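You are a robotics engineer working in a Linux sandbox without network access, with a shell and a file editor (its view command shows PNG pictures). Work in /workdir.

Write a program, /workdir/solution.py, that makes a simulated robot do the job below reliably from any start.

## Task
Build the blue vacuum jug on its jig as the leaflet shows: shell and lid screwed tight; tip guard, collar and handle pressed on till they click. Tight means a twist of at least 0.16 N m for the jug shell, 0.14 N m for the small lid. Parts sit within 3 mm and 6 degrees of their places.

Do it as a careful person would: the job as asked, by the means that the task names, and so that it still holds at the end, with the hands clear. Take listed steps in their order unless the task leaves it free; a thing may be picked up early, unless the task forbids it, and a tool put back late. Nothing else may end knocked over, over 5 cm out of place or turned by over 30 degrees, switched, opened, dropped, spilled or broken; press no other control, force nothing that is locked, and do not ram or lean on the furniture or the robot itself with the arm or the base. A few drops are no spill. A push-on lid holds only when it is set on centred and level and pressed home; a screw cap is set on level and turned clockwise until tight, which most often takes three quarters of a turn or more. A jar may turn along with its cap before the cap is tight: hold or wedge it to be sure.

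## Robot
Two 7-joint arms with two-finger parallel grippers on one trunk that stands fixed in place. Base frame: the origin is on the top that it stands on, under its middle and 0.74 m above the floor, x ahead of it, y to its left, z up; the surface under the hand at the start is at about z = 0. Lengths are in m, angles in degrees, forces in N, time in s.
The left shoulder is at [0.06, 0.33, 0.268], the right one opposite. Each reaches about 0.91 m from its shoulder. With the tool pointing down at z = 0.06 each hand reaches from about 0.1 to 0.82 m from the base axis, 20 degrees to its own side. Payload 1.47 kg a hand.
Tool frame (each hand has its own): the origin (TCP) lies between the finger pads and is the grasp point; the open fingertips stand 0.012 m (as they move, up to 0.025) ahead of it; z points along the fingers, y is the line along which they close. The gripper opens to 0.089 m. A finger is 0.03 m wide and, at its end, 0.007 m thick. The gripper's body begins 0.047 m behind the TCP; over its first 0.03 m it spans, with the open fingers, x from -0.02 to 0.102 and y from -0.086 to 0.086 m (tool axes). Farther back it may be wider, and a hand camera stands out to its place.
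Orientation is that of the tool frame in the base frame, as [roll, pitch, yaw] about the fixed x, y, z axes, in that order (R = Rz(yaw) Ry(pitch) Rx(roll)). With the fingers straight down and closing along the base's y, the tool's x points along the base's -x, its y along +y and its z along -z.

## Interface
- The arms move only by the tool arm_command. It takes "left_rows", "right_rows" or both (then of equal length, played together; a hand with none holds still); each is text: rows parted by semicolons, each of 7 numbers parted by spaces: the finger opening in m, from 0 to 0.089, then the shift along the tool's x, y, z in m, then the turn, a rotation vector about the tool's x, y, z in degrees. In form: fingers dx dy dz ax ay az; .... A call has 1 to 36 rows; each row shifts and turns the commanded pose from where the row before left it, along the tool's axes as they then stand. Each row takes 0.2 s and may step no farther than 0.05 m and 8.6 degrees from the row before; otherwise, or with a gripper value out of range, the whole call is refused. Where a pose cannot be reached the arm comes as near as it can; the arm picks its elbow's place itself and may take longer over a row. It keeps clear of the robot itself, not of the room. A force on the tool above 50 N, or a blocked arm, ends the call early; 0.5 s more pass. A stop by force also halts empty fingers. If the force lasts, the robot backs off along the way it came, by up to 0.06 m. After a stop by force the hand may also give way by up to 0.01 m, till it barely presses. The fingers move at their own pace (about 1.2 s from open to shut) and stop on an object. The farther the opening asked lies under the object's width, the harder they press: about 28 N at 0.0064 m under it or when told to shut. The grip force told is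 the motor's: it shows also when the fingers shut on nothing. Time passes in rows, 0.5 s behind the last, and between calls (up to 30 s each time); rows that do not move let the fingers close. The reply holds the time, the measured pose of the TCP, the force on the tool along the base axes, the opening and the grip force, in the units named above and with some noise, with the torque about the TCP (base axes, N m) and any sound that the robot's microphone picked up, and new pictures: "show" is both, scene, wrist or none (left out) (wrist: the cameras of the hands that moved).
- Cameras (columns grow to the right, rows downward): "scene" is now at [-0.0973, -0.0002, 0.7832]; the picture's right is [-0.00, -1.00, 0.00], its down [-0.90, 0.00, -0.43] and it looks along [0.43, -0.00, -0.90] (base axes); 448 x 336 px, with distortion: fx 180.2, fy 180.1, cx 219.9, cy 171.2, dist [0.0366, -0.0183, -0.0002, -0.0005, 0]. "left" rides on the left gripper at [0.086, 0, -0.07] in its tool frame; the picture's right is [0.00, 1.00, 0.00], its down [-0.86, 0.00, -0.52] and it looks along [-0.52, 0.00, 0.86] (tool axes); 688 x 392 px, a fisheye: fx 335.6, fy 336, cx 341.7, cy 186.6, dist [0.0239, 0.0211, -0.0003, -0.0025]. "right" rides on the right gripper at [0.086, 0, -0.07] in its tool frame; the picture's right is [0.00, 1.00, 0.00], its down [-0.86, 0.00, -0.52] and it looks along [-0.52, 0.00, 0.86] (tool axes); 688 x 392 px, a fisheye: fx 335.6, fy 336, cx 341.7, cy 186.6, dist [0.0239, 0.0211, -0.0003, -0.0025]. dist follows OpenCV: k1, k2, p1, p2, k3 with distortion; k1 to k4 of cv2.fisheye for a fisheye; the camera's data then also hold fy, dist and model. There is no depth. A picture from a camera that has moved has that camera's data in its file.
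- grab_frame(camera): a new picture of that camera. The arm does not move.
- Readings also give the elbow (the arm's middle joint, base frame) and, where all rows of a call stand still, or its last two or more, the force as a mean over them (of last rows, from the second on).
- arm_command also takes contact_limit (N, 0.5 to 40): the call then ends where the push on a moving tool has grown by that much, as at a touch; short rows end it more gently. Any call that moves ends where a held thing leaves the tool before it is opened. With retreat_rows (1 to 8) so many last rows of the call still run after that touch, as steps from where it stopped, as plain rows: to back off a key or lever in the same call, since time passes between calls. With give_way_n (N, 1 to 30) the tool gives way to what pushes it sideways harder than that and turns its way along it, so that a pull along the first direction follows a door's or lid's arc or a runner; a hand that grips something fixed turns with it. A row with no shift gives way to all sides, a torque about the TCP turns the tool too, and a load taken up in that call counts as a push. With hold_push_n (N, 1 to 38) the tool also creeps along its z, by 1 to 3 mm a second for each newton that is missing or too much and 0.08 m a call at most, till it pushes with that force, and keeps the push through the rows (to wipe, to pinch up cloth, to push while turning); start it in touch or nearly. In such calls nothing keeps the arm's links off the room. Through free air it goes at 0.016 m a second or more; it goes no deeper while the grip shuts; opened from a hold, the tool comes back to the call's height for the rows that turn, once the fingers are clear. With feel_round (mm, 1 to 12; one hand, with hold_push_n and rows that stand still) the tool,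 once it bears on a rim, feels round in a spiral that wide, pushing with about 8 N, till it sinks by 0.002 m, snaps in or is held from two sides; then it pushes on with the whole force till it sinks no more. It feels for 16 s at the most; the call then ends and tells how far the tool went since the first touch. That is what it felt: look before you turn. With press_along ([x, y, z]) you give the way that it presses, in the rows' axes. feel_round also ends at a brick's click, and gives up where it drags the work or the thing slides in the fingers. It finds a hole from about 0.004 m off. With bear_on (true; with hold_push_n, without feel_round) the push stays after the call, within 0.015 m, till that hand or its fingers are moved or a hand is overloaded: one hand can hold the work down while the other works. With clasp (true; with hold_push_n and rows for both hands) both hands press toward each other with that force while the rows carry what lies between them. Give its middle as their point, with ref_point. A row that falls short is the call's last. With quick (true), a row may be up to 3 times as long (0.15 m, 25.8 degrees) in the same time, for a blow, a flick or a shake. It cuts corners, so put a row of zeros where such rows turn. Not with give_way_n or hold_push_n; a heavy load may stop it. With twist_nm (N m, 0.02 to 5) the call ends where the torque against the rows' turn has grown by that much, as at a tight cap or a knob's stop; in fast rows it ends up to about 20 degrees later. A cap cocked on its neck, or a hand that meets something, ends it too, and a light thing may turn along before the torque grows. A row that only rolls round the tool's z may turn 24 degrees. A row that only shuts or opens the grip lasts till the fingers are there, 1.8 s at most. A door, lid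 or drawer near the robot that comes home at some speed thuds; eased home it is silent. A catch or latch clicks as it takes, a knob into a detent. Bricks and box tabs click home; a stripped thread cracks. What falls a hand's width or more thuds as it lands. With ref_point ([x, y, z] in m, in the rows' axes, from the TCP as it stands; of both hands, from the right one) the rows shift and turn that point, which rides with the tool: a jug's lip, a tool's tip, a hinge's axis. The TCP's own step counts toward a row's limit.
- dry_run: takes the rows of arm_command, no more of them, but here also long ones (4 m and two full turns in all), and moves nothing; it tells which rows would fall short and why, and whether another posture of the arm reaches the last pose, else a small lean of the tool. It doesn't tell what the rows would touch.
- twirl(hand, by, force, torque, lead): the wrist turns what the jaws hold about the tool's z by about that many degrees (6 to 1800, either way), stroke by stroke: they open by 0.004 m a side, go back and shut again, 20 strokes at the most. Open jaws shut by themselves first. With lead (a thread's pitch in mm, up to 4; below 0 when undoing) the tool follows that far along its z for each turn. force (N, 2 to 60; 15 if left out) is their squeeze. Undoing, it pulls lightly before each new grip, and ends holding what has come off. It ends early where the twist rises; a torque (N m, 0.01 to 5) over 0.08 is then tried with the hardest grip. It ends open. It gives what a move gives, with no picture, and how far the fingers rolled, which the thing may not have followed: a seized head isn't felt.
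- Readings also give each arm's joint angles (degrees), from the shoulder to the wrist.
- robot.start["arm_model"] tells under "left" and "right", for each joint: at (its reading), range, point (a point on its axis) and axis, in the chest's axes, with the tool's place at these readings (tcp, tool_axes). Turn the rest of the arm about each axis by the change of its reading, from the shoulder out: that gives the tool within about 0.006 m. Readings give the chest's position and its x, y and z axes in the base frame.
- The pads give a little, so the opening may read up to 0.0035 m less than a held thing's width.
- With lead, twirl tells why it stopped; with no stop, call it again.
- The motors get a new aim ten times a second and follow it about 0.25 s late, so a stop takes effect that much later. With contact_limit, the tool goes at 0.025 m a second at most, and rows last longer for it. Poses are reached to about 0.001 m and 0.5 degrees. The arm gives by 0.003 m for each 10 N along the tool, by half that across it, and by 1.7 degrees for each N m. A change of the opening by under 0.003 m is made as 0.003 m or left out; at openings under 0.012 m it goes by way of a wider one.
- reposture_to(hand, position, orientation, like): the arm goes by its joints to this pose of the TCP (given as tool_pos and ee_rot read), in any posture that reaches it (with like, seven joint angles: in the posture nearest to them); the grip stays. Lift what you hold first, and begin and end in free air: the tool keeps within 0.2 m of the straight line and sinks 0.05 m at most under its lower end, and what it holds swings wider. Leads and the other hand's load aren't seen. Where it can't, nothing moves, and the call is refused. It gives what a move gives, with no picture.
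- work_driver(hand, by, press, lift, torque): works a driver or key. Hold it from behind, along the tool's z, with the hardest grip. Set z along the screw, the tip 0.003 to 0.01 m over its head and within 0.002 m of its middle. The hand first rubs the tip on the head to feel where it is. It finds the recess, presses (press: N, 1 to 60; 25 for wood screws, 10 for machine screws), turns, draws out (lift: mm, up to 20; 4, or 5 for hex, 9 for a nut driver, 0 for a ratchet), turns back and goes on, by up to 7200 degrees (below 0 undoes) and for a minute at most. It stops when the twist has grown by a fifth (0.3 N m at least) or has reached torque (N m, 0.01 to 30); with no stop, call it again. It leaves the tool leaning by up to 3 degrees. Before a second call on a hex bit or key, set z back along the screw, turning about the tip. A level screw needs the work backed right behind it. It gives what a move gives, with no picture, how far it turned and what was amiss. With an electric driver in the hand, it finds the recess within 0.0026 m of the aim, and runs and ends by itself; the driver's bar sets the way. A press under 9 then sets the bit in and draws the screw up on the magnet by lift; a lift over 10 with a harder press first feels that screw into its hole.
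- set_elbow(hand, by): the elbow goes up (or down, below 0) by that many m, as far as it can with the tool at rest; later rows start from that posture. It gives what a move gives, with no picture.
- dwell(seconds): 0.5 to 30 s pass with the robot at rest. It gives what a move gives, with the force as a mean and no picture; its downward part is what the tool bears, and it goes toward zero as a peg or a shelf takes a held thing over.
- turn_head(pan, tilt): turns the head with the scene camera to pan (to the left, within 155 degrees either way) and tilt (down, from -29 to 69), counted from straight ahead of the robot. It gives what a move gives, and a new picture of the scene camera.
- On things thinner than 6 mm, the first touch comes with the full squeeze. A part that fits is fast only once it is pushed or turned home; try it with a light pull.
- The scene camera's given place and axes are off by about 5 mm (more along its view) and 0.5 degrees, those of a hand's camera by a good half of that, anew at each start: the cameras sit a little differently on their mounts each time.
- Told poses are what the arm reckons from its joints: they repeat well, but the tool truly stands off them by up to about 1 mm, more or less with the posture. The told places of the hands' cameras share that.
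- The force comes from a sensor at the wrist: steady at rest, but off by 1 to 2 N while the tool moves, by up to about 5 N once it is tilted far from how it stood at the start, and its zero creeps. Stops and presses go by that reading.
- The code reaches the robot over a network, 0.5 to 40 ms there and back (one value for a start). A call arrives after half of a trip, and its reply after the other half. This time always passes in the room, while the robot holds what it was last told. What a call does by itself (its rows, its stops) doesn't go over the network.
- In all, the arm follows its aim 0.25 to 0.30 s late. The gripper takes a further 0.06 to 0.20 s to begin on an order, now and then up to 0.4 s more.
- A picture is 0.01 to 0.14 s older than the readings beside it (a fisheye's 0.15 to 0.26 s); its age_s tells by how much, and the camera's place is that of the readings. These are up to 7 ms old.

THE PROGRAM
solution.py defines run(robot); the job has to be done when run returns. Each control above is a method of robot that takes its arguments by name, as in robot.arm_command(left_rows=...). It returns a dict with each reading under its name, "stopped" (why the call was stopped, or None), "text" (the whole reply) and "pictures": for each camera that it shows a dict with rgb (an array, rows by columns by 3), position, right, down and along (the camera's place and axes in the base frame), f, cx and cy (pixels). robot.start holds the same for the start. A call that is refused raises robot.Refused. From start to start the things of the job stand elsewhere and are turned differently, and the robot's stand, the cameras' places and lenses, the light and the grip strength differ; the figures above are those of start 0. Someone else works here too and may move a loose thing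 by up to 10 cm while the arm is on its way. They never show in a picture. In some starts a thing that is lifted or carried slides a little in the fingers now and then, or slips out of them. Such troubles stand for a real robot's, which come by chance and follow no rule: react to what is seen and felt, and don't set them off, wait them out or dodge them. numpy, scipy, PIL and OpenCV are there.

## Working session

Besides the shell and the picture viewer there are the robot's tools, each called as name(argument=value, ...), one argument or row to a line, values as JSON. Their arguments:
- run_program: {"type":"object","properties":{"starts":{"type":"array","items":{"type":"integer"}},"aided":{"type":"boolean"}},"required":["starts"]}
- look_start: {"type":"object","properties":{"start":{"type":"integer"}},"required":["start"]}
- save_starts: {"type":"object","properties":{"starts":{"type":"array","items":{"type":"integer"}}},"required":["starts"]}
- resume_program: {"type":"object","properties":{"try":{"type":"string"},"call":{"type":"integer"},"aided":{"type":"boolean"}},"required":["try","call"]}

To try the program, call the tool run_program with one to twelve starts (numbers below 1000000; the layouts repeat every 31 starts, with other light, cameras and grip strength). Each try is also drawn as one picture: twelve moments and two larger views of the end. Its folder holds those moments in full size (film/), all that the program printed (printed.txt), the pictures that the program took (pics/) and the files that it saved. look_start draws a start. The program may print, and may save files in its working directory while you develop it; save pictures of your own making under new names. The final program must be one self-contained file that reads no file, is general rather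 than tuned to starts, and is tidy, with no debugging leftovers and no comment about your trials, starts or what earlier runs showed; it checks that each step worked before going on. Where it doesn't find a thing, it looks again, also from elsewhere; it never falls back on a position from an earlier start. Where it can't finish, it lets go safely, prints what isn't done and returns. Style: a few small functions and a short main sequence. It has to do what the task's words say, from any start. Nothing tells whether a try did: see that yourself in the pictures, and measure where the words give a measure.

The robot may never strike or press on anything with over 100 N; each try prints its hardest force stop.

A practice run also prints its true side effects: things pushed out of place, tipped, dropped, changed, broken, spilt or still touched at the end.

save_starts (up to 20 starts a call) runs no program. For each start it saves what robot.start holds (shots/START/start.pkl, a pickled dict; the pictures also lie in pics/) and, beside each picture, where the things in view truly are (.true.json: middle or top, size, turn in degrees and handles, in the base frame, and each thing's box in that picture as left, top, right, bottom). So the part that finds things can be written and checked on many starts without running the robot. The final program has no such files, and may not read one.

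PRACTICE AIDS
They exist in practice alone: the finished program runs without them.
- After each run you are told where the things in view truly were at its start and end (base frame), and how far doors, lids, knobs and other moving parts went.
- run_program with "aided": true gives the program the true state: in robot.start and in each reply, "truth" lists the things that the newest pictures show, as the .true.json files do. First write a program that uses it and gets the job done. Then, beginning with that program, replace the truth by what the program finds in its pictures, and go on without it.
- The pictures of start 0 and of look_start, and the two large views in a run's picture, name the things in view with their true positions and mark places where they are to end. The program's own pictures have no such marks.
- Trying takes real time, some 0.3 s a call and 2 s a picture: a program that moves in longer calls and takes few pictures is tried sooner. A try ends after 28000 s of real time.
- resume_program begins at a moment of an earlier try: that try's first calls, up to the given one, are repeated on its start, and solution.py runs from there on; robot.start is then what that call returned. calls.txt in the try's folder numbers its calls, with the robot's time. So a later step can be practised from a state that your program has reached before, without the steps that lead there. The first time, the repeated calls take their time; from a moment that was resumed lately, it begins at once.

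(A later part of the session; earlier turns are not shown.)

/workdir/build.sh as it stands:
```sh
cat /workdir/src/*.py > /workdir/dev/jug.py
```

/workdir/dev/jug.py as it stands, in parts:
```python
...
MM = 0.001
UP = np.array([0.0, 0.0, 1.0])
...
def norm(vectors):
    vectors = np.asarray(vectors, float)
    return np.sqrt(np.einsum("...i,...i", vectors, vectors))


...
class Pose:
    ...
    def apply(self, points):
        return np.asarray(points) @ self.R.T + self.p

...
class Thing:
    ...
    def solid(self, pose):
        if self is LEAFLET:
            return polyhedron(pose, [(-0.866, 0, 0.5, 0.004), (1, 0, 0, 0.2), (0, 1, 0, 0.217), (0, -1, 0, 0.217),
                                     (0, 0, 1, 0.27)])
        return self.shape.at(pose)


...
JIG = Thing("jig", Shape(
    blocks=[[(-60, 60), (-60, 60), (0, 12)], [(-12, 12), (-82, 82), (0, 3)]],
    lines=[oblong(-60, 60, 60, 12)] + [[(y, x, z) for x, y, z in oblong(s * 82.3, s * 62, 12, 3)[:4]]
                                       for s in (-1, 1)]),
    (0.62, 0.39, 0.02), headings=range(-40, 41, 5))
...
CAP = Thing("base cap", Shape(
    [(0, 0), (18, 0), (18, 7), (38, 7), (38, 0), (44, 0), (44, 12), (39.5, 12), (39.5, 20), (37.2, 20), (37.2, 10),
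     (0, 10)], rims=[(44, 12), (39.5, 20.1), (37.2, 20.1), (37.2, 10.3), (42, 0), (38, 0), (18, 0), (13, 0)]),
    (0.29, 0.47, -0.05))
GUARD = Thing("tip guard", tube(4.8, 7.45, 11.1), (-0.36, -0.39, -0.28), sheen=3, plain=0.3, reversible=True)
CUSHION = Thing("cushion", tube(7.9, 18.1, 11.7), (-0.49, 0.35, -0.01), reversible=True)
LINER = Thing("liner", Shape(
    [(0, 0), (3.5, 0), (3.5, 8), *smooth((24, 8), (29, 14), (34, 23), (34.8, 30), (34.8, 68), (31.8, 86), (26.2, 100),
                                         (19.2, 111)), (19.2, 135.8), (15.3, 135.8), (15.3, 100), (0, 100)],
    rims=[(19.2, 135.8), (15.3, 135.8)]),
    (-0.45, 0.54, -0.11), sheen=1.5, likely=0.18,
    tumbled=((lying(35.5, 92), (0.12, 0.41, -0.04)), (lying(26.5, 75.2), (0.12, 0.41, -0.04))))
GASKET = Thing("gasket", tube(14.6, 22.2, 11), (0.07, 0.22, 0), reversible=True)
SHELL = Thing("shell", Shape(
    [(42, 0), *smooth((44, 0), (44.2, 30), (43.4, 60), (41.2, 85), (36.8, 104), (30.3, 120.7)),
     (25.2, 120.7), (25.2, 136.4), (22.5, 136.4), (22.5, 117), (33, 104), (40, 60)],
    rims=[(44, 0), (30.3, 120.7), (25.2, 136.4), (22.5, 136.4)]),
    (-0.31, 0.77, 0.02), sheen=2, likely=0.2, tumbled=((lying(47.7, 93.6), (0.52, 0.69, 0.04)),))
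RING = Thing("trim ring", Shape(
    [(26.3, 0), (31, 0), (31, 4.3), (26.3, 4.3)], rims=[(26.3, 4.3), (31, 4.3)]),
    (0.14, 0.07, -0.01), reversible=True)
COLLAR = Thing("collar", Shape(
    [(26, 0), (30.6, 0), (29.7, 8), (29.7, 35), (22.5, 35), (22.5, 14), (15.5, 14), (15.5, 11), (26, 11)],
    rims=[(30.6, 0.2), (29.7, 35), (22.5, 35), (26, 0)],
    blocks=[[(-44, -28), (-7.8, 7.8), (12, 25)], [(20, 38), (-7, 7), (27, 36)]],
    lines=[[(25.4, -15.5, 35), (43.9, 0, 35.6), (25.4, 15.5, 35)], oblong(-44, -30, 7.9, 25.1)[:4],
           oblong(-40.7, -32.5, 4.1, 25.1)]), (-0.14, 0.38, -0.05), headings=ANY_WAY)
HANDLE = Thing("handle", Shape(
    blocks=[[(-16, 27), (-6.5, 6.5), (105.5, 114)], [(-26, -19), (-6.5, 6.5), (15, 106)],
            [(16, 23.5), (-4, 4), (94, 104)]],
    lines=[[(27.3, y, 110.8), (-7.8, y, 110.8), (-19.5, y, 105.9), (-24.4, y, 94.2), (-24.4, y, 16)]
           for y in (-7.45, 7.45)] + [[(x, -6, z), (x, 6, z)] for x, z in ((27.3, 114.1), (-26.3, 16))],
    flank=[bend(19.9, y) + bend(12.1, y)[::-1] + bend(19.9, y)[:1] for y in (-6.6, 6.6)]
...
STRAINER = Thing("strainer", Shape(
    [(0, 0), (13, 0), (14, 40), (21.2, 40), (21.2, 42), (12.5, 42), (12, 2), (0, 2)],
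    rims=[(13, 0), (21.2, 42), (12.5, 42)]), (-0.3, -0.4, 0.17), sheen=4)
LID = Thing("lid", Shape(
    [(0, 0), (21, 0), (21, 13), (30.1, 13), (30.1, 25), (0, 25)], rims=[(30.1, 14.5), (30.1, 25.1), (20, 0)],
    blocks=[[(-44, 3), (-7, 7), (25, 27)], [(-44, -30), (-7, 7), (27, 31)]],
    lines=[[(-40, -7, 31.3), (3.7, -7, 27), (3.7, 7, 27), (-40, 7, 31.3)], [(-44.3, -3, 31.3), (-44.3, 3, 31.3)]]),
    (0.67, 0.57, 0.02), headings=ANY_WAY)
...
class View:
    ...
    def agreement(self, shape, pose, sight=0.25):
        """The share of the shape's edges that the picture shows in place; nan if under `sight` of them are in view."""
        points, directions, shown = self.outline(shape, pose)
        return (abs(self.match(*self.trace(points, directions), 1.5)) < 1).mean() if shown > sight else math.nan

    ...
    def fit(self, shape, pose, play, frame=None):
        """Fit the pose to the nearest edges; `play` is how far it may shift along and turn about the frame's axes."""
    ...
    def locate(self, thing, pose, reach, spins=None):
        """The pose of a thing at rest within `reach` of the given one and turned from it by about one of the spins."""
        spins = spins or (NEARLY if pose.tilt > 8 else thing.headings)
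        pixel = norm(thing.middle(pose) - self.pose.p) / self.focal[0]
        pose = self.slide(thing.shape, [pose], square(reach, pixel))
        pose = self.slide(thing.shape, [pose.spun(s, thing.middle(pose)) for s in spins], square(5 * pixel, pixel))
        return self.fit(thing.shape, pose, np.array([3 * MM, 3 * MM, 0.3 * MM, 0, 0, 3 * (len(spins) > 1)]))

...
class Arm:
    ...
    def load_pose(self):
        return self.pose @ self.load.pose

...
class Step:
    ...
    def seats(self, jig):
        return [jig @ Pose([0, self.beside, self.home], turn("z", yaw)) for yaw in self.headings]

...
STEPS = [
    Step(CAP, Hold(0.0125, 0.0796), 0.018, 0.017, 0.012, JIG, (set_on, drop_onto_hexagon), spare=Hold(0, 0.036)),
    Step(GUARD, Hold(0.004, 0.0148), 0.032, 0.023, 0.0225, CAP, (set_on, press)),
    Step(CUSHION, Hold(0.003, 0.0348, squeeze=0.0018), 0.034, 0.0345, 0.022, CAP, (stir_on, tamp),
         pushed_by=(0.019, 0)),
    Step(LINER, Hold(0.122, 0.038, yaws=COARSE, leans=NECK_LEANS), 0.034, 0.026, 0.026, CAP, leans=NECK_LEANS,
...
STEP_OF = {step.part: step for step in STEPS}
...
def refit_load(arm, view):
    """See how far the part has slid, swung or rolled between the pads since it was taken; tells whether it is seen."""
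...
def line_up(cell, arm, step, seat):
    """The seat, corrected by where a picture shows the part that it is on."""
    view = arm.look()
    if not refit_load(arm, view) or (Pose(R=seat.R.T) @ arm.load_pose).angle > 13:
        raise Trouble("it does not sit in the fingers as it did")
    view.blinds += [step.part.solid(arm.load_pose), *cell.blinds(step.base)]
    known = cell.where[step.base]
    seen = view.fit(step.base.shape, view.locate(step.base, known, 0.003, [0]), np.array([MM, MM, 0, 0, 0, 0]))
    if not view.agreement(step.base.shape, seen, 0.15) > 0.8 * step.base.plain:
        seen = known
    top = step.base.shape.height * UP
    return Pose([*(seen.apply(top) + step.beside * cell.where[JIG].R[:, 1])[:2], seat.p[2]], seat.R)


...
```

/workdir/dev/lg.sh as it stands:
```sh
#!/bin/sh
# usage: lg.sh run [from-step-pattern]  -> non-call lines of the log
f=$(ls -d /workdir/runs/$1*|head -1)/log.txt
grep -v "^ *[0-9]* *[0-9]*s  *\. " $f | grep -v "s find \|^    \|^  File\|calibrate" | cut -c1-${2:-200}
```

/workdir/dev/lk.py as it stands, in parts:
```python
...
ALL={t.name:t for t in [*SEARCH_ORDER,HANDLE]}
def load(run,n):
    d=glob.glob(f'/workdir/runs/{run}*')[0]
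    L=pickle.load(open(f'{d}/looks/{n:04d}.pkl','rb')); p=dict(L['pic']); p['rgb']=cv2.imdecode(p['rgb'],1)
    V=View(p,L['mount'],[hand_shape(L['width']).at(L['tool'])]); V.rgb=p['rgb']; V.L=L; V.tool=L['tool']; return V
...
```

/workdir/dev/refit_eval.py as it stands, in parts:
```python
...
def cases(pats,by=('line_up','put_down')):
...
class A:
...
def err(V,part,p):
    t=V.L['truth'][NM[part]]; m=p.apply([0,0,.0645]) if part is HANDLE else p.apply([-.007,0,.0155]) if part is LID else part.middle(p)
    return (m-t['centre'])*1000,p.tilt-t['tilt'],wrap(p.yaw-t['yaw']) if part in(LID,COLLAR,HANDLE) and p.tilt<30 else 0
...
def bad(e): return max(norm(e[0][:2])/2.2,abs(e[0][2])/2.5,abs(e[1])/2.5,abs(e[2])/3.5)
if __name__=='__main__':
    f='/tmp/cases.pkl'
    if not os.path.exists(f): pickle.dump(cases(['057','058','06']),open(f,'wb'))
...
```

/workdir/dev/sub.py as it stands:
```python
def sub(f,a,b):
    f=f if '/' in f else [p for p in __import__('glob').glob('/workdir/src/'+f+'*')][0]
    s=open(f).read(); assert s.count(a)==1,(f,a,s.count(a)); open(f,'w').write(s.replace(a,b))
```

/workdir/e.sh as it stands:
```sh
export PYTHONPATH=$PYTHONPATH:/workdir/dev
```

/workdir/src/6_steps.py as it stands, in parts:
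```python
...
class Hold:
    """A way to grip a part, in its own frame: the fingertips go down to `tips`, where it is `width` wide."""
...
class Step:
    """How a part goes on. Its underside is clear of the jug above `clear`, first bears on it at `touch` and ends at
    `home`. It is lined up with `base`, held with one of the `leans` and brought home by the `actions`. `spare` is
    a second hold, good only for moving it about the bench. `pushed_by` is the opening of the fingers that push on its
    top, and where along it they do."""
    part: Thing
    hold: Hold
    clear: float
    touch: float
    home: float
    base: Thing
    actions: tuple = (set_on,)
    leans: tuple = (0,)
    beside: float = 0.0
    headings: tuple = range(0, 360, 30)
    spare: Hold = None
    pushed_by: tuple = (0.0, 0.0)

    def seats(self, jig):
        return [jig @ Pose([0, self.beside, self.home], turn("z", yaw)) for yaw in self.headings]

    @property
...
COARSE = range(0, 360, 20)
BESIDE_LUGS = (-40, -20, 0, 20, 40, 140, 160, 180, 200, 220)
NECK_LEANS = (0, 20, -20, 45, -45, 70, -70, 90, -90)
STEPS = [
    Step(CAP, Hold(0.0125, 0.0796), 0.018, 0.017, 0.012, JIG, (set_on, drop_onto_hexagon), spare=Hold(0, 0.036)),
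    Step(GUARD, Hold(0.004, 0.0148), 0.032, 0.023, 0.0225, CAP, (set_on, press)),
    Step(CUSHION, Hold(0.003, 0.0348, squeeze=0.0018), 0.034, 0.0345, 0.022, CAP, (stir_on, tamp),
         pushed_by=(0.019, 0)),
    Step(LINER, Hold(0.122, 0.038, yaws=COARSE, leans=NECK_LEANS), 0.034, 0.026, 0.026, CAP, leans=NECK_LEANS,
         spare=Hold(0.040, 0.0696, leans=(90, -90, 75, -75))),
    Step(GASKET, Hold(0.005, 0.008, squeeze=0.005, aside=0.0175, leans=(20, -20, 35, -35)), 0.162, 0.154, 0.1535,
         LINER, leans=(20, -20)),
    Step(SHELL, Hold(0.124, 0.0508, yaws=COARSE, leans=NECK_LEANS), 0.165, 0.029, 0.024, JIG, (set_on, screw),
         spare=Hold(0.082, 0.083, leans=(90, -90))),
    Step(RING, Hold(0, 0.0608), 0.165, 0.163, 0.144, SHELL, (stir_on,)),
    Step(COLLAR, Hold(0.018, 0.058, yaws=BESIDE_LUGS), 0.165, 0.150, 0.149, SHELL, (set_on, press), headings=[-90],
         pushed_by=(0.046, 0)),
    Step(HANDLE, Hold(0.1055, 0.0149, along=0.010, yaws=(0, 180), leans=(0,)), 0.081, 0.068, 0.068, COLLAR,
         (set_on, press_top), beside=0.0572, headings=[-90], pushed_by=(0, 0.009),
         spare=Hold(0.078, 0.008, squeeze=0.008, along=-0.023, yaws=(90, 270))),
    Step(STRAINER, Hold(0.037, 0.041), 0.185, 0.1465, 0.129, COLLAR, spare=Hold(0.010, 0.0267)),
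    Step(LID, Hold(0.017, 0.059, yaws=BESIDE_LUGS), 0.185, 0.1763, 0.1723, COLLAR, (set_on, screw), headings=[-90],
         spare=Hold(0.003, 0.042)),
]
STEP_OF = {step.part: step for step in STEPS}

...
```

View /workdir/m1.png

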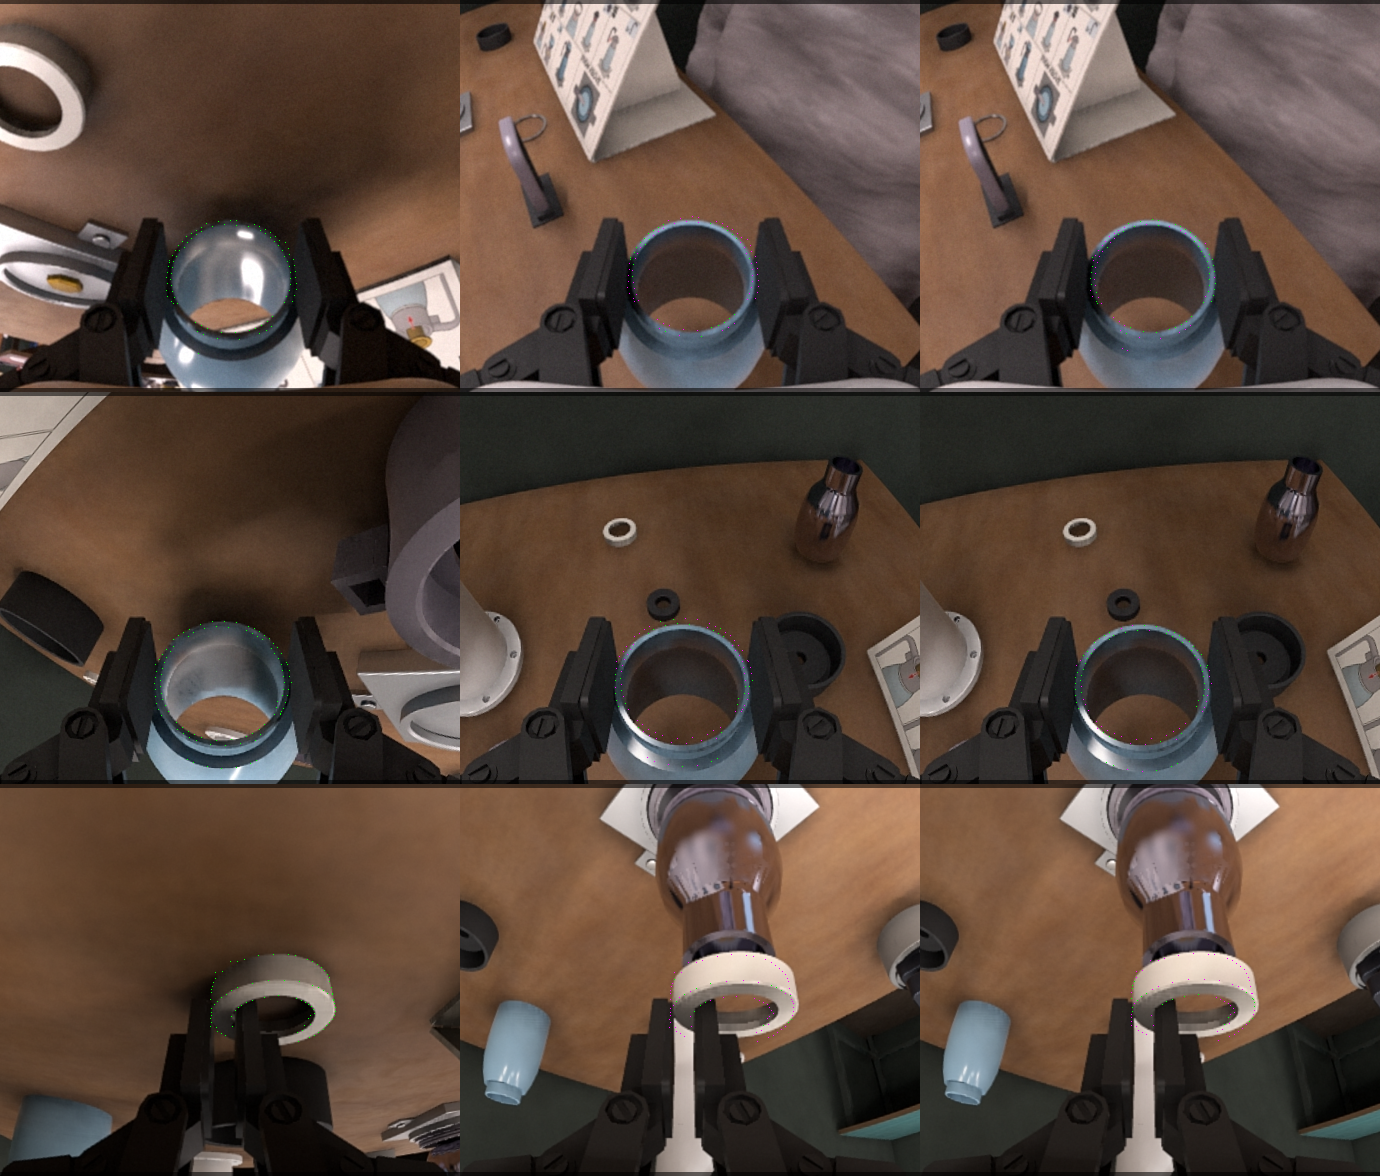

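```bash
cd /workdir && . ./e.sh; python - <<'E'
from sub import sub
sub('2','''    rims=[(44, 0), (30.3, 120.7), (25.2, 136.4), (22.5, 136.4)]),''','''    rims=[(44, 0), (41.8, 0), (30.3, 120.7), (25.2, 136.4), (22.5, 136.4)]),''')
E
sh build.sh; python dev/refit_eval.py shell | grep "BAD\|cases\|UNSEEN"
cat > dev/line_eval.py <<'E'
from refit_eval import *
import collections
def one(c):
    run,n,took,name=c; V=load(run,n)
    if V.L['by']!='line_up': return None
    a=A(V,load(run,took)); part=a.load.part; jug.refit_load(a,V); step=STEP_OF[part]
    W={ALL[k]:v for k,v in V.L['where'].items()}; jig=W[JIG]; true=np.array([jig.p[0].round(2),jig.p[1].round(2)])
    for s in STEPS[:STEPS.index(step)]:
        if s.part is not LINER: W[s.part]=s.seats(jig)[0]
    at={COLLAR:[0,0,.018]}.get(part)
    e=err(V,part,a.load_pose)[0][:2]
    if part is COLLAR: e=e-(a.load_pose.R@[-.0005,0,0])[:2]*0
    b0=list(V.blinds)+[part.solid(a.load_pose)]; out={}
    def rel(p,top): return e-(p.apply(top)[:2]-true)*1000
    out['none']=(rel(jig,0*UP),1)
    for base in {JIG,step.base}|({SHELL} if STEPS.index(step)>5 else set()):
        if base is LINER: continue
        V.blinds=b0+[t.solid(p) for t,p in W.items() if t is not base]; play=np.array([MM,MM,0,0,0,0]); k=W[base]
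        ps=[V.fit(base.shape,k,play),V.fit(base.shape,V.locate(base,k,.003,[0]),play)]; sh=[V.agreement(base.shape,p,.15) for p in ps]
        tag='base' if base is step.base else base.name
        out[tag+' near']=(rel(ps[0],0*UP),sh[0]); out[tag+' slid']=(rel(ps[1],0*UP),sh[1])
    return name,run,n,out
if __name__=='__main__':
    R=[r for r in Pool(2).map(one,pickle.load(open('/tmp/cases.pkl','rb'))) if r]; pickle.dump(R,open('/tmp/line.pkl','wb'))
    T=collections.defaultdict(list)
    for name,run,n,out in R:
        for k,v in out.items(): T[name,k].append([*v[0],v[1]])
    for (name,k),v in sorted(T.items()):
        v=np.array(v); ok=np.isfinite(v[:,2]); v=v[ok]
        if len(v): print(f'{name:10s}{k:11s} n={len(v)}/{len(ok)} mean',v[:,:2].mean(0).round(1),'sd',v[:,:2].std(0).round(2),'max',norm(v[:,:2]-np.median(v[:,:2],0)).max().round(1),'share',np.percentile(v[:,2],[0,50]).round(2))
E
python dev/line_eval.py
```

```text
50 cases; bad before 11 after 9 unseen 0
125 159 shell  [ 1.9 -1.8  1.2] t-0.2 y0.0 | [ 2.4 -1.5  0.7] t-0.2 y0.0 | BAD
126 130 shell  [ 3.  -2.8 -1. ] t-2.0 y0.0 | [ 2.5 -1.6 -1.1] t0.0 y0.0 | BAD
127 141 shell  [ 32.7 -17.8  -8.4] t-41.0 y0.0 | [ 1.6  0.  -4. ] t-15.0 y0.0 | BAD
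131 108 shell  [-0.9  1.2  3.2] t0.2 y0.0 | [-0.2  0.3  2.9] t0.7 y0.0 | BAD
133 117 shell  [-1.3 -1.5  1.6] t-0.9 y0.0 | [-2.  -2.5  1.5] t-0.9 y0.0 | BAD
164 119 shell  [-1.6 -0.8  2. ] t-0.7 y0.0 | [-2.3 -1.   2. ] t-0.7 y0.0 | BAD
164 126 shell  [ 12.7 -21.1 -15.4] t-24.7 y0.0 | [ 12.8 -21.2 -15.6] t-24.7 y0.0 | BAD
167 116 shell  [2.1 8.2 1.3] t-5.0 y0.0 | [1.5 3.1 1.2] t-0.5 y0.0 | BAD
182 111 shell  [-0.4 -2.6  1. ] t0.1 y0.0 | [-0.6 -2.5 -1.2] t0.1 y0.0 | BAD
base cap  base near   n=18/18 mean [-0.3  0. ] sd [0.65 0.52] max 2.1 share [0.65 0.84]
base cap  base slid   n=18/18 mean [-0.1  0. ] sd [0.47 0.49] max 1.4 share [0.68 0.86]
base cap  none        n=18/18 mean [-0. -0.] sd [0.82 0.69] max 2.3 share [1. 1.]
collar    base near   n=14/14 mean [ 0.2 -0.6] sd [0.49 0.56] max 1.4 share [0.61 0.73]
collar    base slid   n=14/14 mean [ 0.1 -1. ] sd [0.83 1.32] max 3.4 share [0.4  0.73]
collar    jig near    n=14/14 mean [ 0.2 -0.6] sd [0.44 0.54] max 1.2 share [0.94 0.99]
collar    jig slid    n=14/14 mean [ 0.2 -0.6] sd [0.44 0.55] max 1.2 share [0.94 0.99]
collar    none        n=14/14 mean [ 0.2 -0.7] sd [0.69 0.42] max 1.5 share [1. 1.]
cushion   base near   n=15/15 mean [0.  0.1] sd [0.42 1.1 ] max 3.2 share [0.59 0.74]
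cushion   base slid   n=15/15 mean [ 0.1 -0. ] sd [0.37 0.89] max 2.0 share [0.69 0.74]
cushion   jig near    n=15/15 mean [-0.1  0.1] sd [0.32 0.87] max 1.9 share [0.79 0.86]
cushion   jig slid    n=15/15 mean [-0.1  0.1] sd [0.33 0.87] max 1.9 share [0.79 0.88]
cushion   none        n=15/15 mean [-0.   0.1] sd [0.6  1.02] max 2.5 share [1. 1.]
gasket    jig near    n=14/14 mean [0.1 0.6] sd [0.99 1.33] max 2.9 share [0.64 0.91]
gasket    jig slid    n=14/14 mean [0.2 0.6] sd [1.   1.33] max 2.7 share [0.65 0.92]
gasket    none        n=14/14 mean [-0.   0.4] sd [1.02 1.31] max 4.3 share [1. 1.]
handle    base slid   n=3/19 mean [-0.1 -3.1] sd [0.33 0.85] max 1.9 share [0.37 0.47]
handle    jig near    n=19/19 mean [0.2 0.1] sd [0.49 0.85] max 3.0 share [0.93 0.98]
handle    jig slid    n=19/19 mean [0.2 0.2] sd [0.49 0.85] max 3.0 share [0.93 0.98]
handle    none        n=19/19 mean [0.1 0.2] sd [0.67 0.92] max 3.7 share [1. 1.]
handle    shell near  n=19/19 mean [0.2 0.4] sd [0.49 0.94] max 3.3 share [0.75 0.82]
handle    shell slid  n=19/19 mean [ 0.2 -0.2] sd [0.49 1.65] max 3.7 share [0.54 0.81]
lid       base near   n=15/15 mean [-0.1 -0.2] sd [0.46 0.68] max 1.8 share [0.4  0.59]
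lid       base slid   n=15/15 mean [-0.  -0.3] sd [0.43 0.63] max 1.7 share [0.38 0.59]
lid       jig near    n=15/15 mean [-0.  -0.1] sd [0.49 0.79] max 1.8 share [0.81 0.93]
lid       jig slid    n=15/15 mean [-0.  -0.1] sd [0.51 0.8 ] max 1.8 share [0.81 0.94]
lid       none        n=15/15 mean [-0.1 -0.1] sd [0.77 0.79] max 2.1 share [1. 1.]
lid       shell near  n=15/15 mean [-0.  -0.2] sd [0.52 0.72] max 1.7 share [0.7  0.84]
lid       shell slid  n=15/15 mean [-0.1 -0.4] sd [0.61 0.79] max 2.2 share [0.54 0.82]
liner     base near   n=12/15 mean [-0.3  0.3] sd [0.93 0.61] max 2.0 share [0.49 0.64]
liner     base slid   n=12/15 mean [0.3 0. ] sd [0.7  0.49] max 1.4 share [0.61 0.67]
liner     jig near    n=12/15 mean [0.2 0.1] sd [0.51 0.38] max 1.2 share [0.86 0.97]
liner     jig slid    n=12/15 mean [0.2 0.1] sd [0.51 0.38] max 1.2 share [0.89 0.98]
liner     none        n=15/15 mean [-0.1  0.2] sd [0.82 0.75] max 2.1 share [1. 1.]
shell     base near   n=28/28 mean [0.4 0.2] sd [0.46 0.62] max 1.5 share [0.85 0.95]
shell     base slid   n=28/28 mean [0.4 0.2] sd [0.47 0.64] max 1.6 share [0.88 0.95]
shell     none        n=28/28 mean [0.3 0.3] sd [0.77 0.45] max 1.6 share [1. 1.]
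strainer  base near   n=15/15 mean [-0.1  0.1] sd [0.71 0.51] max 1.8 share [0.38 0.53]
strainer  base slid   n=15/15 mean [-0.2  0.1] sd [0.79 0.4 ] max 1.8 share [0.44 0.53]
strainer  jig near    n=15/15 mean [-0.1  0. ] sd [0.67 0.44] max 1.9 share [0.79 0.94]
strainer  jig slid    n=15/15 mean [-0.1  0. ] sd [0.68 0.45] max 2.0 share [0.8  0.94]
strainer  none        n=15/15 mean [-0.1  0.2] sd [0.82 0.56] max 2.0 share [1. 1.]
strainer  shell near  n=15/15 mean [-0.3 -0.1] sd [0.78 0.8 ] max 2.9 share [0.48 0.76]
strainer  shell slid  n=15/15 mean [-0.2 -0.4] sd [0.89 0.86] max 2.9 share [0.5 0.8]
tip guard base near   n=17/17 mean [-0.2  0.3] sd [0.69 1.01] max 3.0 share [0.31 0.73]
tip guard base slid   n=17/17 mean [-0.   0.1] sd [0.61 0.53] max 1.4 share [0.64 0.76]
tip guard jig near    n=17/17 mean [-0.2  0.1] sd [0.53 0.59] max 1.4 share [0.68 0.85]
tip guard jig slid    n=17/17 mean [-0.3  0.1] sd [0.54 0.58] max 1.3 share [0.68 0.86]
tip guard none        n=17/17 mean [-0.2  0.3] sd [0.58 0.91] max 2.2 share [1. 1.]
trim ring base near   n=14/14 mean [-0.2  0.1] sd [0.49 0.63] max 1.2 share [0.6  0.69]
trim ring base slid   n=14/14 mean [-0.3  0.1] sd [0.43 0.67] max 1.2 share [0.53 0.69]
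trim ring jig near    n=14/14 mean [-0.2  0.1] sd [0.52 0.49] max 1.5 share [0.87 0.99]
trim ring jig slid    n=14/14 mean [-0.2  0.1] sd [0.53 0.49] max 1.5 share [0.88 0.99]
trim ring none        n=14/14 mean [-0.   0.1] sd [0.55 0.58] max 1.3 share [1. 1.]
```

```bash
cd /workdir && . ./e.sh; python - <<'E'
from sub import sub
s=open('src/6_steps.py').read()
a=s.index('STEPS = ['); b=s.index('STEP_OF =')
s=s[:a]+'''STEPS = [
    Step(CAP, Hold(0.0125, 0.0796), 0.018, 0.017, 0.012, (set_on, drop_onto_hexagon), spare=Hold(0, 0.036)),
    Step(GUARD, Hold(0.004, 0.0148), 0.032, 0.023, 0.0225, (set_on, press)),
    Step(CUSHION, Hold(0.003, 0.0348, squeeze=0.0018), 0.034, 0.0345, 0.022, (stir_on, tamp), pushed_by=(0.019, 0)),
    Step(LINER, Hold(0.122, 0.038, yaws=COARSE, leans=NECK_LEANS), 0.034, 0.026, 0.026, leans=NECK_LEANS,
         spare=Hold(0.040, 0.0696, leans=(90, -90, 75, -75))),
    Step(GASKET, Hold(0.005, 0.008, squeeze=0.005, aside=0.0175, leans=(20, -20, 35, -35)), 0.162, 0.154, 0.1535,
         leans=(20, -20), base=LINER),
    Step(SHELL, Hold(0.124, 0.0508, yaws=COARSE, leans=NECK_LEANS), 0.165, 0.029, 0.024, (set_on, screw),
         spare=Hold(0.082, 0.083, leans=(90, -90))),
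    Step(RING, Hold(0, 0.0608), 0.165, 0.163, 0.144, (stir_on,)),
    Step(COLLAR, Hold(0.018, 0.058, yaws=BESIDE_LUGS), 0.165, 0.150, 0.149, (set_on, press), headings=[-90],
         pushed_by=(0.046, 0)),
    Step(HANDLE, Hold(0.1055, 0.0149, along=0.010, yaws=(0, 180), leans=(0,)), 0.081, 0.068, 0.068, (set_on, press_top),
         beside=0.0572, headings=[-90], pushed_by=(0, 0.009),
         spare=Hold(0.078, 0.008, squeeze=0.008, along=-0.023, yaws=(90, 270))),
    Step(STRAINER, Hold(0.037, 0.041), 0.185, 0.1465, 0.129, spare=Hold(0.010, 0.0267)),
    Step(LID, Hold(0.017, 0.059, yaws=BESIDE_LUGS), 0.185, 0.1763, 0.1723, (set_on, screw), headings=[-90],
         spare=Hold(0.003, 0.042)),
]
'''+s[b:]
open('src/6_steps.py','w').write(s)
sub('6','''    base: Thing
    actions: tuple = (set_on,)
''','''    actions: tuple = (set_on,)
    base: Thing = JIG
''')
sub('7','''    """The seat, corrected by where a picture shows the part that it is on."""''','''    """The seat, corrected by where a picture shows the step's base."""''')
E
sh build.sh; for r in 166 167; do sh dev/lg.sh 062_start$r 150 | grep -B2 -A3 "no way to it"; grep REFUSED runs/062_start$r/log.txt | cut -c1-260; done; sh dev/lg.sh 062_start181 170 | grep "cushion\|guard"; sh dev/lg.sh 062_start183 170 | sed -n '/STEP liner/,/STEP shell/p'; grep -l REFUSED runs/062*/log.txt
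```

```text
184  697s    REFUSED reposture_to [0.07171139464153249, 0.1589387823697916, 0.08806709338985749] [  32.   29.   60.  121.  -34.   49. -148.] it found 
189  704s    REFUSED reposture_to [0.07171139464153227, 0.15893878236979142, 0.08806709338985769] [ 32.  29.  60. 121. -34.  49. 162.] it found no way
191  707s PRINT base cap: there is no way to it
191  716s PRINT moving the base cap to a free place
191  716s take base cap left lean 35 rest 0 0 cost 1.2 [ 64. -10.   0. 156.  15.  68.  14.]
195  726s close_look base cap [0.5, 0.86] [ 71.6 160.    0. ] t0.0 y0.0 | err [-1.4  1.   0.1] truth t0 y158.0
175  685s    REFUSED reposture_to [0.07171139464153235, 0.1589387823697916, 0.08806709338985727] [ 32.  29.  60. 121. -34.  49. 152.] it found no way there; nothing moved
179  690s    REFUSED reposture_to [0.07171139464153242, 0.1589387823697916, 0.0880670933898576] [ 32.  29.  60. 121. -34.  49.  72.] it found no way there; nothing moved
184  697s    REFUSED reposture_to [0.07171139464153249, 0.1589387823697916, 0.08806709338985749] [  32.   29.   60.  121.  -34.   49. -148.] it found no way there; nothing moved
189  704s    REFUSED reposture_to [0.07171139464153227, 0.15893878236979142, 0.08806709338985769] [ 32.  29.  60. 121. -34.  49. 162.] it found no way there; nothing moved
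140  565s    REFUSED reposture_to [0.10247651085686914, 0.16461525635362736, 0.08806709338985738] [ 29.  31.  60. 119. -35.  50. 150.] it found no way
145  572s    REFUSED reposture_to [0.10247651085686911, 0.1646152563536276, 0.08806709338985746] [  29.   31.   60.  119.  -35.   50. -150.] it found 
147  575s PRINT base cap: there is no way to it
147  584s take base cap right lean 0 rest 0 0 cost 0.0 [ 56.  19.  30. 121. -13.  43. 125.]
149  589s    REFUSED reposture_to [0.10247651085686903, 0.16461525635362756, 0.08806709338985752] [ 56.  19.  30. 121. -13.  43. 125.] it found no way
152  593s    REFUSED reposture_to [0.10247651085686917, 0.1646152563536276, 0.08806709338985749] [  56.   19.   30.  121.  -13.   43. -145.] it found 
--
160  603s    REFUSED reposture_to [0.10247651085686899, 0.16461525635362748, 0.08806709338985758] [ 56.  19.  30. 121. -13.  43.  45.] it found no way
164  608s    REFUSED reposture_to [0.10247651085686908, 0.1646152563536275, 0.08806709338985749] [ 56.  19.  30. 121. -13.  43. 145.] it found no way 
166  611s PRINT base cap: there is no way to it
166  630s PRINT moving the base cap to a free place
166  630s take base cap left lean 35 rest 0 0 cost 1.2 [ 73.  -6.   0. 151.   2.  70.   2.]
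170  640s close_look base cap [0.37, 0.77] [104.4 164.1   0. ] t0.0 y0.0 | err [ 0.4 -0.9  0.1] truth t0 y-27.0
128  548s    REFUSED reposture_to [0.10247651085686899, 0.1646152563536275, 0.08806709338985752] [  29.   31.   60.  119.  -35.   50. -130.] it found no way there; nothing moved
132  553s    REFUSED reposture_to [0.10247651085686924, 0.1646152563536276, 0.08806709338985749] [ 29.  31.  60. 119. -35.  50. 140.] it found no way there; nothing moved
136  559s    REFUSED reposture_to [0.1024765108568692, 0.16461525635362742, 0.08806709338985749] [  29.   31.   60.  119.  -35.   50. -140.] it found no way there; nothing moved
140  565s    REFUSED reposture_to [0.10247651085686914, 0.16461525635362736, 0.08806709338985738] [ 29.  31.  60. 119. -35.  50. 150.] it found no way there; nothing moved
145  572s    REFUSED reposture_to [0.10247651085686911, 0.1646152563536276, 0.08806709338985746] [  29.   31.   60.  119.  -35.   50. -150.] it found no way there; nothing moved
149  589s    REFUSED reposture_to [0.10247651085686903, 0.16461525635362756, 0.08806709338985752] [ 56.  19.  30. 121. -13.  43. 125.] it found no way there; nothing moved
152  593s    REFUSED reposture_to [0.10247651085686917, 0.1646152563536276, 0.08806709338985749] [  56.   19.   30.  121.  -13.   43. -145.] it found no way there; nothing moved
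156  598s    REFUSED reposture_to [0.10247651085686914, 0.16461525635362748, 0.08806709338985749] [ 56.  19.  30. 121. -13.  43. 135.] it found no way there; nothing moved
160  603s    REFUSED reposture_to [0.10247651085686899, 0.16461525635362748, 0.08806709338985758] [ 56.  19.  30. 121. -13.  43.  45.] it found no way there; nothing moved
164  608s    REFUSED reposture_to [0.10247651085686908, 0.1646152563536275, 0.08806709338985749] [ 56.  19.  30. 121. -13.  43. 145.] it found no way there; nothing moved
 89  480s PRINT moving the cushion to a free place
 89  480s take cushion left lean 35 rest 0 0 cost 1.2 [-10. -15.   0. 160.  -0.  70.  -0.]
 92  486s close_look cushion [0.4, 0.77] [173.9 353.2   0. ] t0.0 y0.0 | err [-2.1 -0.8 -0.1] truth t0 y-30.0
 96  491s close_look cushion [0.71, 0.71] [174.3 353.1   0. ] t0.0 y0.0 | err [-1.7 -0.9 -0.1] truth t0 y-30.0
102  499s PRINT cushion: the left hand did not get there (stopped in row 5 (left hand): the held thing left the tool; the commanded pose is now the measured one)
122  533s scan cushion at [0.18 0.35 0.02] h0.16 [0.56, 0.55, 0.55, 0.53] [175.3 353.2   2.3] t3.1 y-85.4 | err [-2.  -0.7  2.1] truth t0 y-21.0
139  564s scan cushion at [0.17 0.35 0.  ] h0.015 [0.59, 0.59, 0.59, 0.58] [175.3 353.8   1.1] t2.6 y-85.0 | err [-2.  -0.1  0.9] truth t0 y-21.0
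142  570s recover cushion [175.  353.9   0. ] t0.0 y163.9
142  576s PRINT moving the cushion to a free place
142  576s take cushion left lean 35 rest 0 0 cost 1.2 [-13. -14.   0. 160.   1.  69.   1.]
145  582s close_look cushion [0.44, 0.76] [174.4 352.9   0. ] t0.0 y163.9 | err [-2.6 -1.1 -0.1] truth t0 y-21.0
149  587s close_look cushion [0.36, 0.36] [174.4 352.9   0. ] t0.0 y163.9 | err [-2.6 -1.1 -0.1] truth t0 y-21.0
157  603s refit cushion [0.89, 0.9, 0.89] moved [-0. -0. -0.] [ 0. -0. -0.] | err [-1.7 -2.  -0.1] truth t0 y-5.0
164  615s restage cushion True [420.  469.3   0. ] t0.0 y180.0
219  724s === STEP tip guard
219  728s take tip guard left lean 0 rest 0 0 cost 0.0 [ 30.   3.   0. 140.   0.  38. -21.]
223  736s close_look tip guard [0.59, 0.77] [419.  126.1   0. ] t0.0 y0.0 | err [-2.  -0.9 -0.4] truth t0 y21.0
227  740s close_look tip guard [0.84, 0.87] [418.9 126.    0. ] t0.0 y0.0 | err [-2.1 -1.  -0.4] truth t0 y21.0
235  755s refit tip guard [0.4, 0.53, 0.55] moved [-0.1 -0.2 -0.3] [ 0.  0. -0.] | err [-1.   0.3  0.2] truth t0 y22.0
250  780s inspect tip guard False [0.94] [-0.8  1.5 -3.1] t3.6 y0.1 | err [-2.2  1.2 -3.1] truth t0 y23.0
250  780s PRINT the tip guard is fast, though the picture does not show it quite in its place
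252  782s === STEP cushion
252  785s take cushion left lean 0 rest 0 0 cost 0.0 [-21.  -2.   0. 145.   0.  37.  -1.]
256  792s close_look cushion [0.14, 0.86] [422.2 469.6   0. ] t0.0 y180.0 | err [-0.8 -1.4 -0.1] truth t0 y-5.0
260  797s close_look cushion [0.39, 0.73] [422. 469.   0.] t0.0 y180.0 | err [-1.  -2.  -0.1] truth t0 y-5.0
271  817s refit cushion [0.26, 0.67, 0.7] moved [ 0.1 -0.1  1.1] [ 0. -0.  0.] | err [-0.9  1.1 -1.1] truth t0 y-95.0
288  861s inspect cushion True [0.9] [ 0.4  1.1 -1.5] t2.0 y0.0 | err [-1.2  1.1 -1.7] truth t0 y-95.0
225  760s === STEP liner
225  766s take liner left lean 0 rest 0 0 cost 0.0 [ 42. -24.   0. 144.   0.  60.   2.]
229  772s close_look liner [0.17, 0.22] [315.7 103.    0. ] t0.0 y0.0 | err [ 28.7 -17.   33.9] truth t92 y-112.0
229  772s PRINT liner: it is not where it was
243  797s scan liner at [0.32 0.1  0.02] h0.16 [0.35, 0.0, 0.0, 0.0] [228.4 156.3  38.8] t93.6 y-120.7 | err [-0.9  0.9  0.5] truth t92 y-112.0
256  824s scan liner at [ 0.29  0.12 -0.  ] h0.015 [0.36, 0.34, 0.33, 0.33] [228.5 156.1  37.5] t93.6 y-121.8 | err [-0.7  0.8 -0.8] truth t92 y-112.0
258  830s recover liner [228.5 156.1  39.1] t93.6 y148.6
258  833s take liner left lean 70 rest 0 0 cost 2.3 [ 38.  17.   0. 117.   3.  70.   5.]
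262  842s close_look liner [0.4, 0.59] [228.3 156.7  39.1] t93.6 y148.1 | err [-1.2  0.8  0.8] truth t92 y-112.0
266  847s close_look liner [0.27, 0.46] [227.4 157.8  39.1] t93.6 y148.1 | err [-2.1  1.9  0.8] truth t92 y-112.0
277  869s refit liner [0.24, 0.71, 0.74] moved [0.3 0.5 1.1] [ 0.  0. -0.] | err [-0.7 -0.7 -3.2] truth t2 y42.0
277  870s line_up [nan] [279.7 -90.6  26. ] t0.0 y-150.5 shift [0.5 0.1 0. ]
280  875s lower -1.0
284  880s inspect liner False [0.83] [ 2.9 -1.  -1.3] t0.2 y0.1 | err [-1.5 -1.  -1.4] truth t0 y42.0
284  880s PRINT liner: it is not seen in its place
298  905s scan liner at [ 0.28 -0.09  0.04] h0.04 [0.59, 0.58, 0.58, 0.58] [277.4 -90.9  26.2] t0.3 y-0.2 | err [-0.4 -0.6  0.1] truth t0 y42.0
312  934s scan liner at [ 0.28 -0.09  0.03] h0.015 [0.57, 0.57, 0.57, 0.57] [277.2 -90.7  26.3] t0.2 y14.9 | err [-0.6 -0.6  0.2] truth t0 y42.0
314  940s recover liner [277.4 -90.6  26.3] t0.0 y24.2
314  940s === STEP gasket
314  942s take gasket left lean 20 rest 0 0 cost 0.7 [ 33.  -3.   0. 144.   1.  59.   2.]
318  948s close_look gasket [0.82, 0.95] [301.  190.1   0. ] t0.0 y0.0 | err [-0.  -0.9 -0.5] truth t0 y-106.0
322  954s close_look gasket [0.73, 0.71] [301.1 190.2   0. ] t0.0 y0.0 | err [ 0.1 -0.8 -0.5] truth t0 y-106.0
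331  972s refit gasket [0.61, 0.83, 0.84] moved [ 0.4  0.3 -0.2] [ 0. -0.  0.] | err [ 0.3 -1.3 -1. ] truth t1 y-136.0
331  972s line_up [0.59] [277.7 -90.8 153.5] t0.0 y-30.5 shift [-1.5 -0.   0. ]
333  976s lower -0.5
337  984s inspect gasket True [0.89] [-0.4 -0.3 -0.2] t0.9 y-0.1 | err [-0.7 -0.9 -0.2] truth t0 y-137.0
339  988s === STEP shell
runs/062_start166/log.txt
runs/062_start167/log.txt
runs/062_start176/log.txt
```

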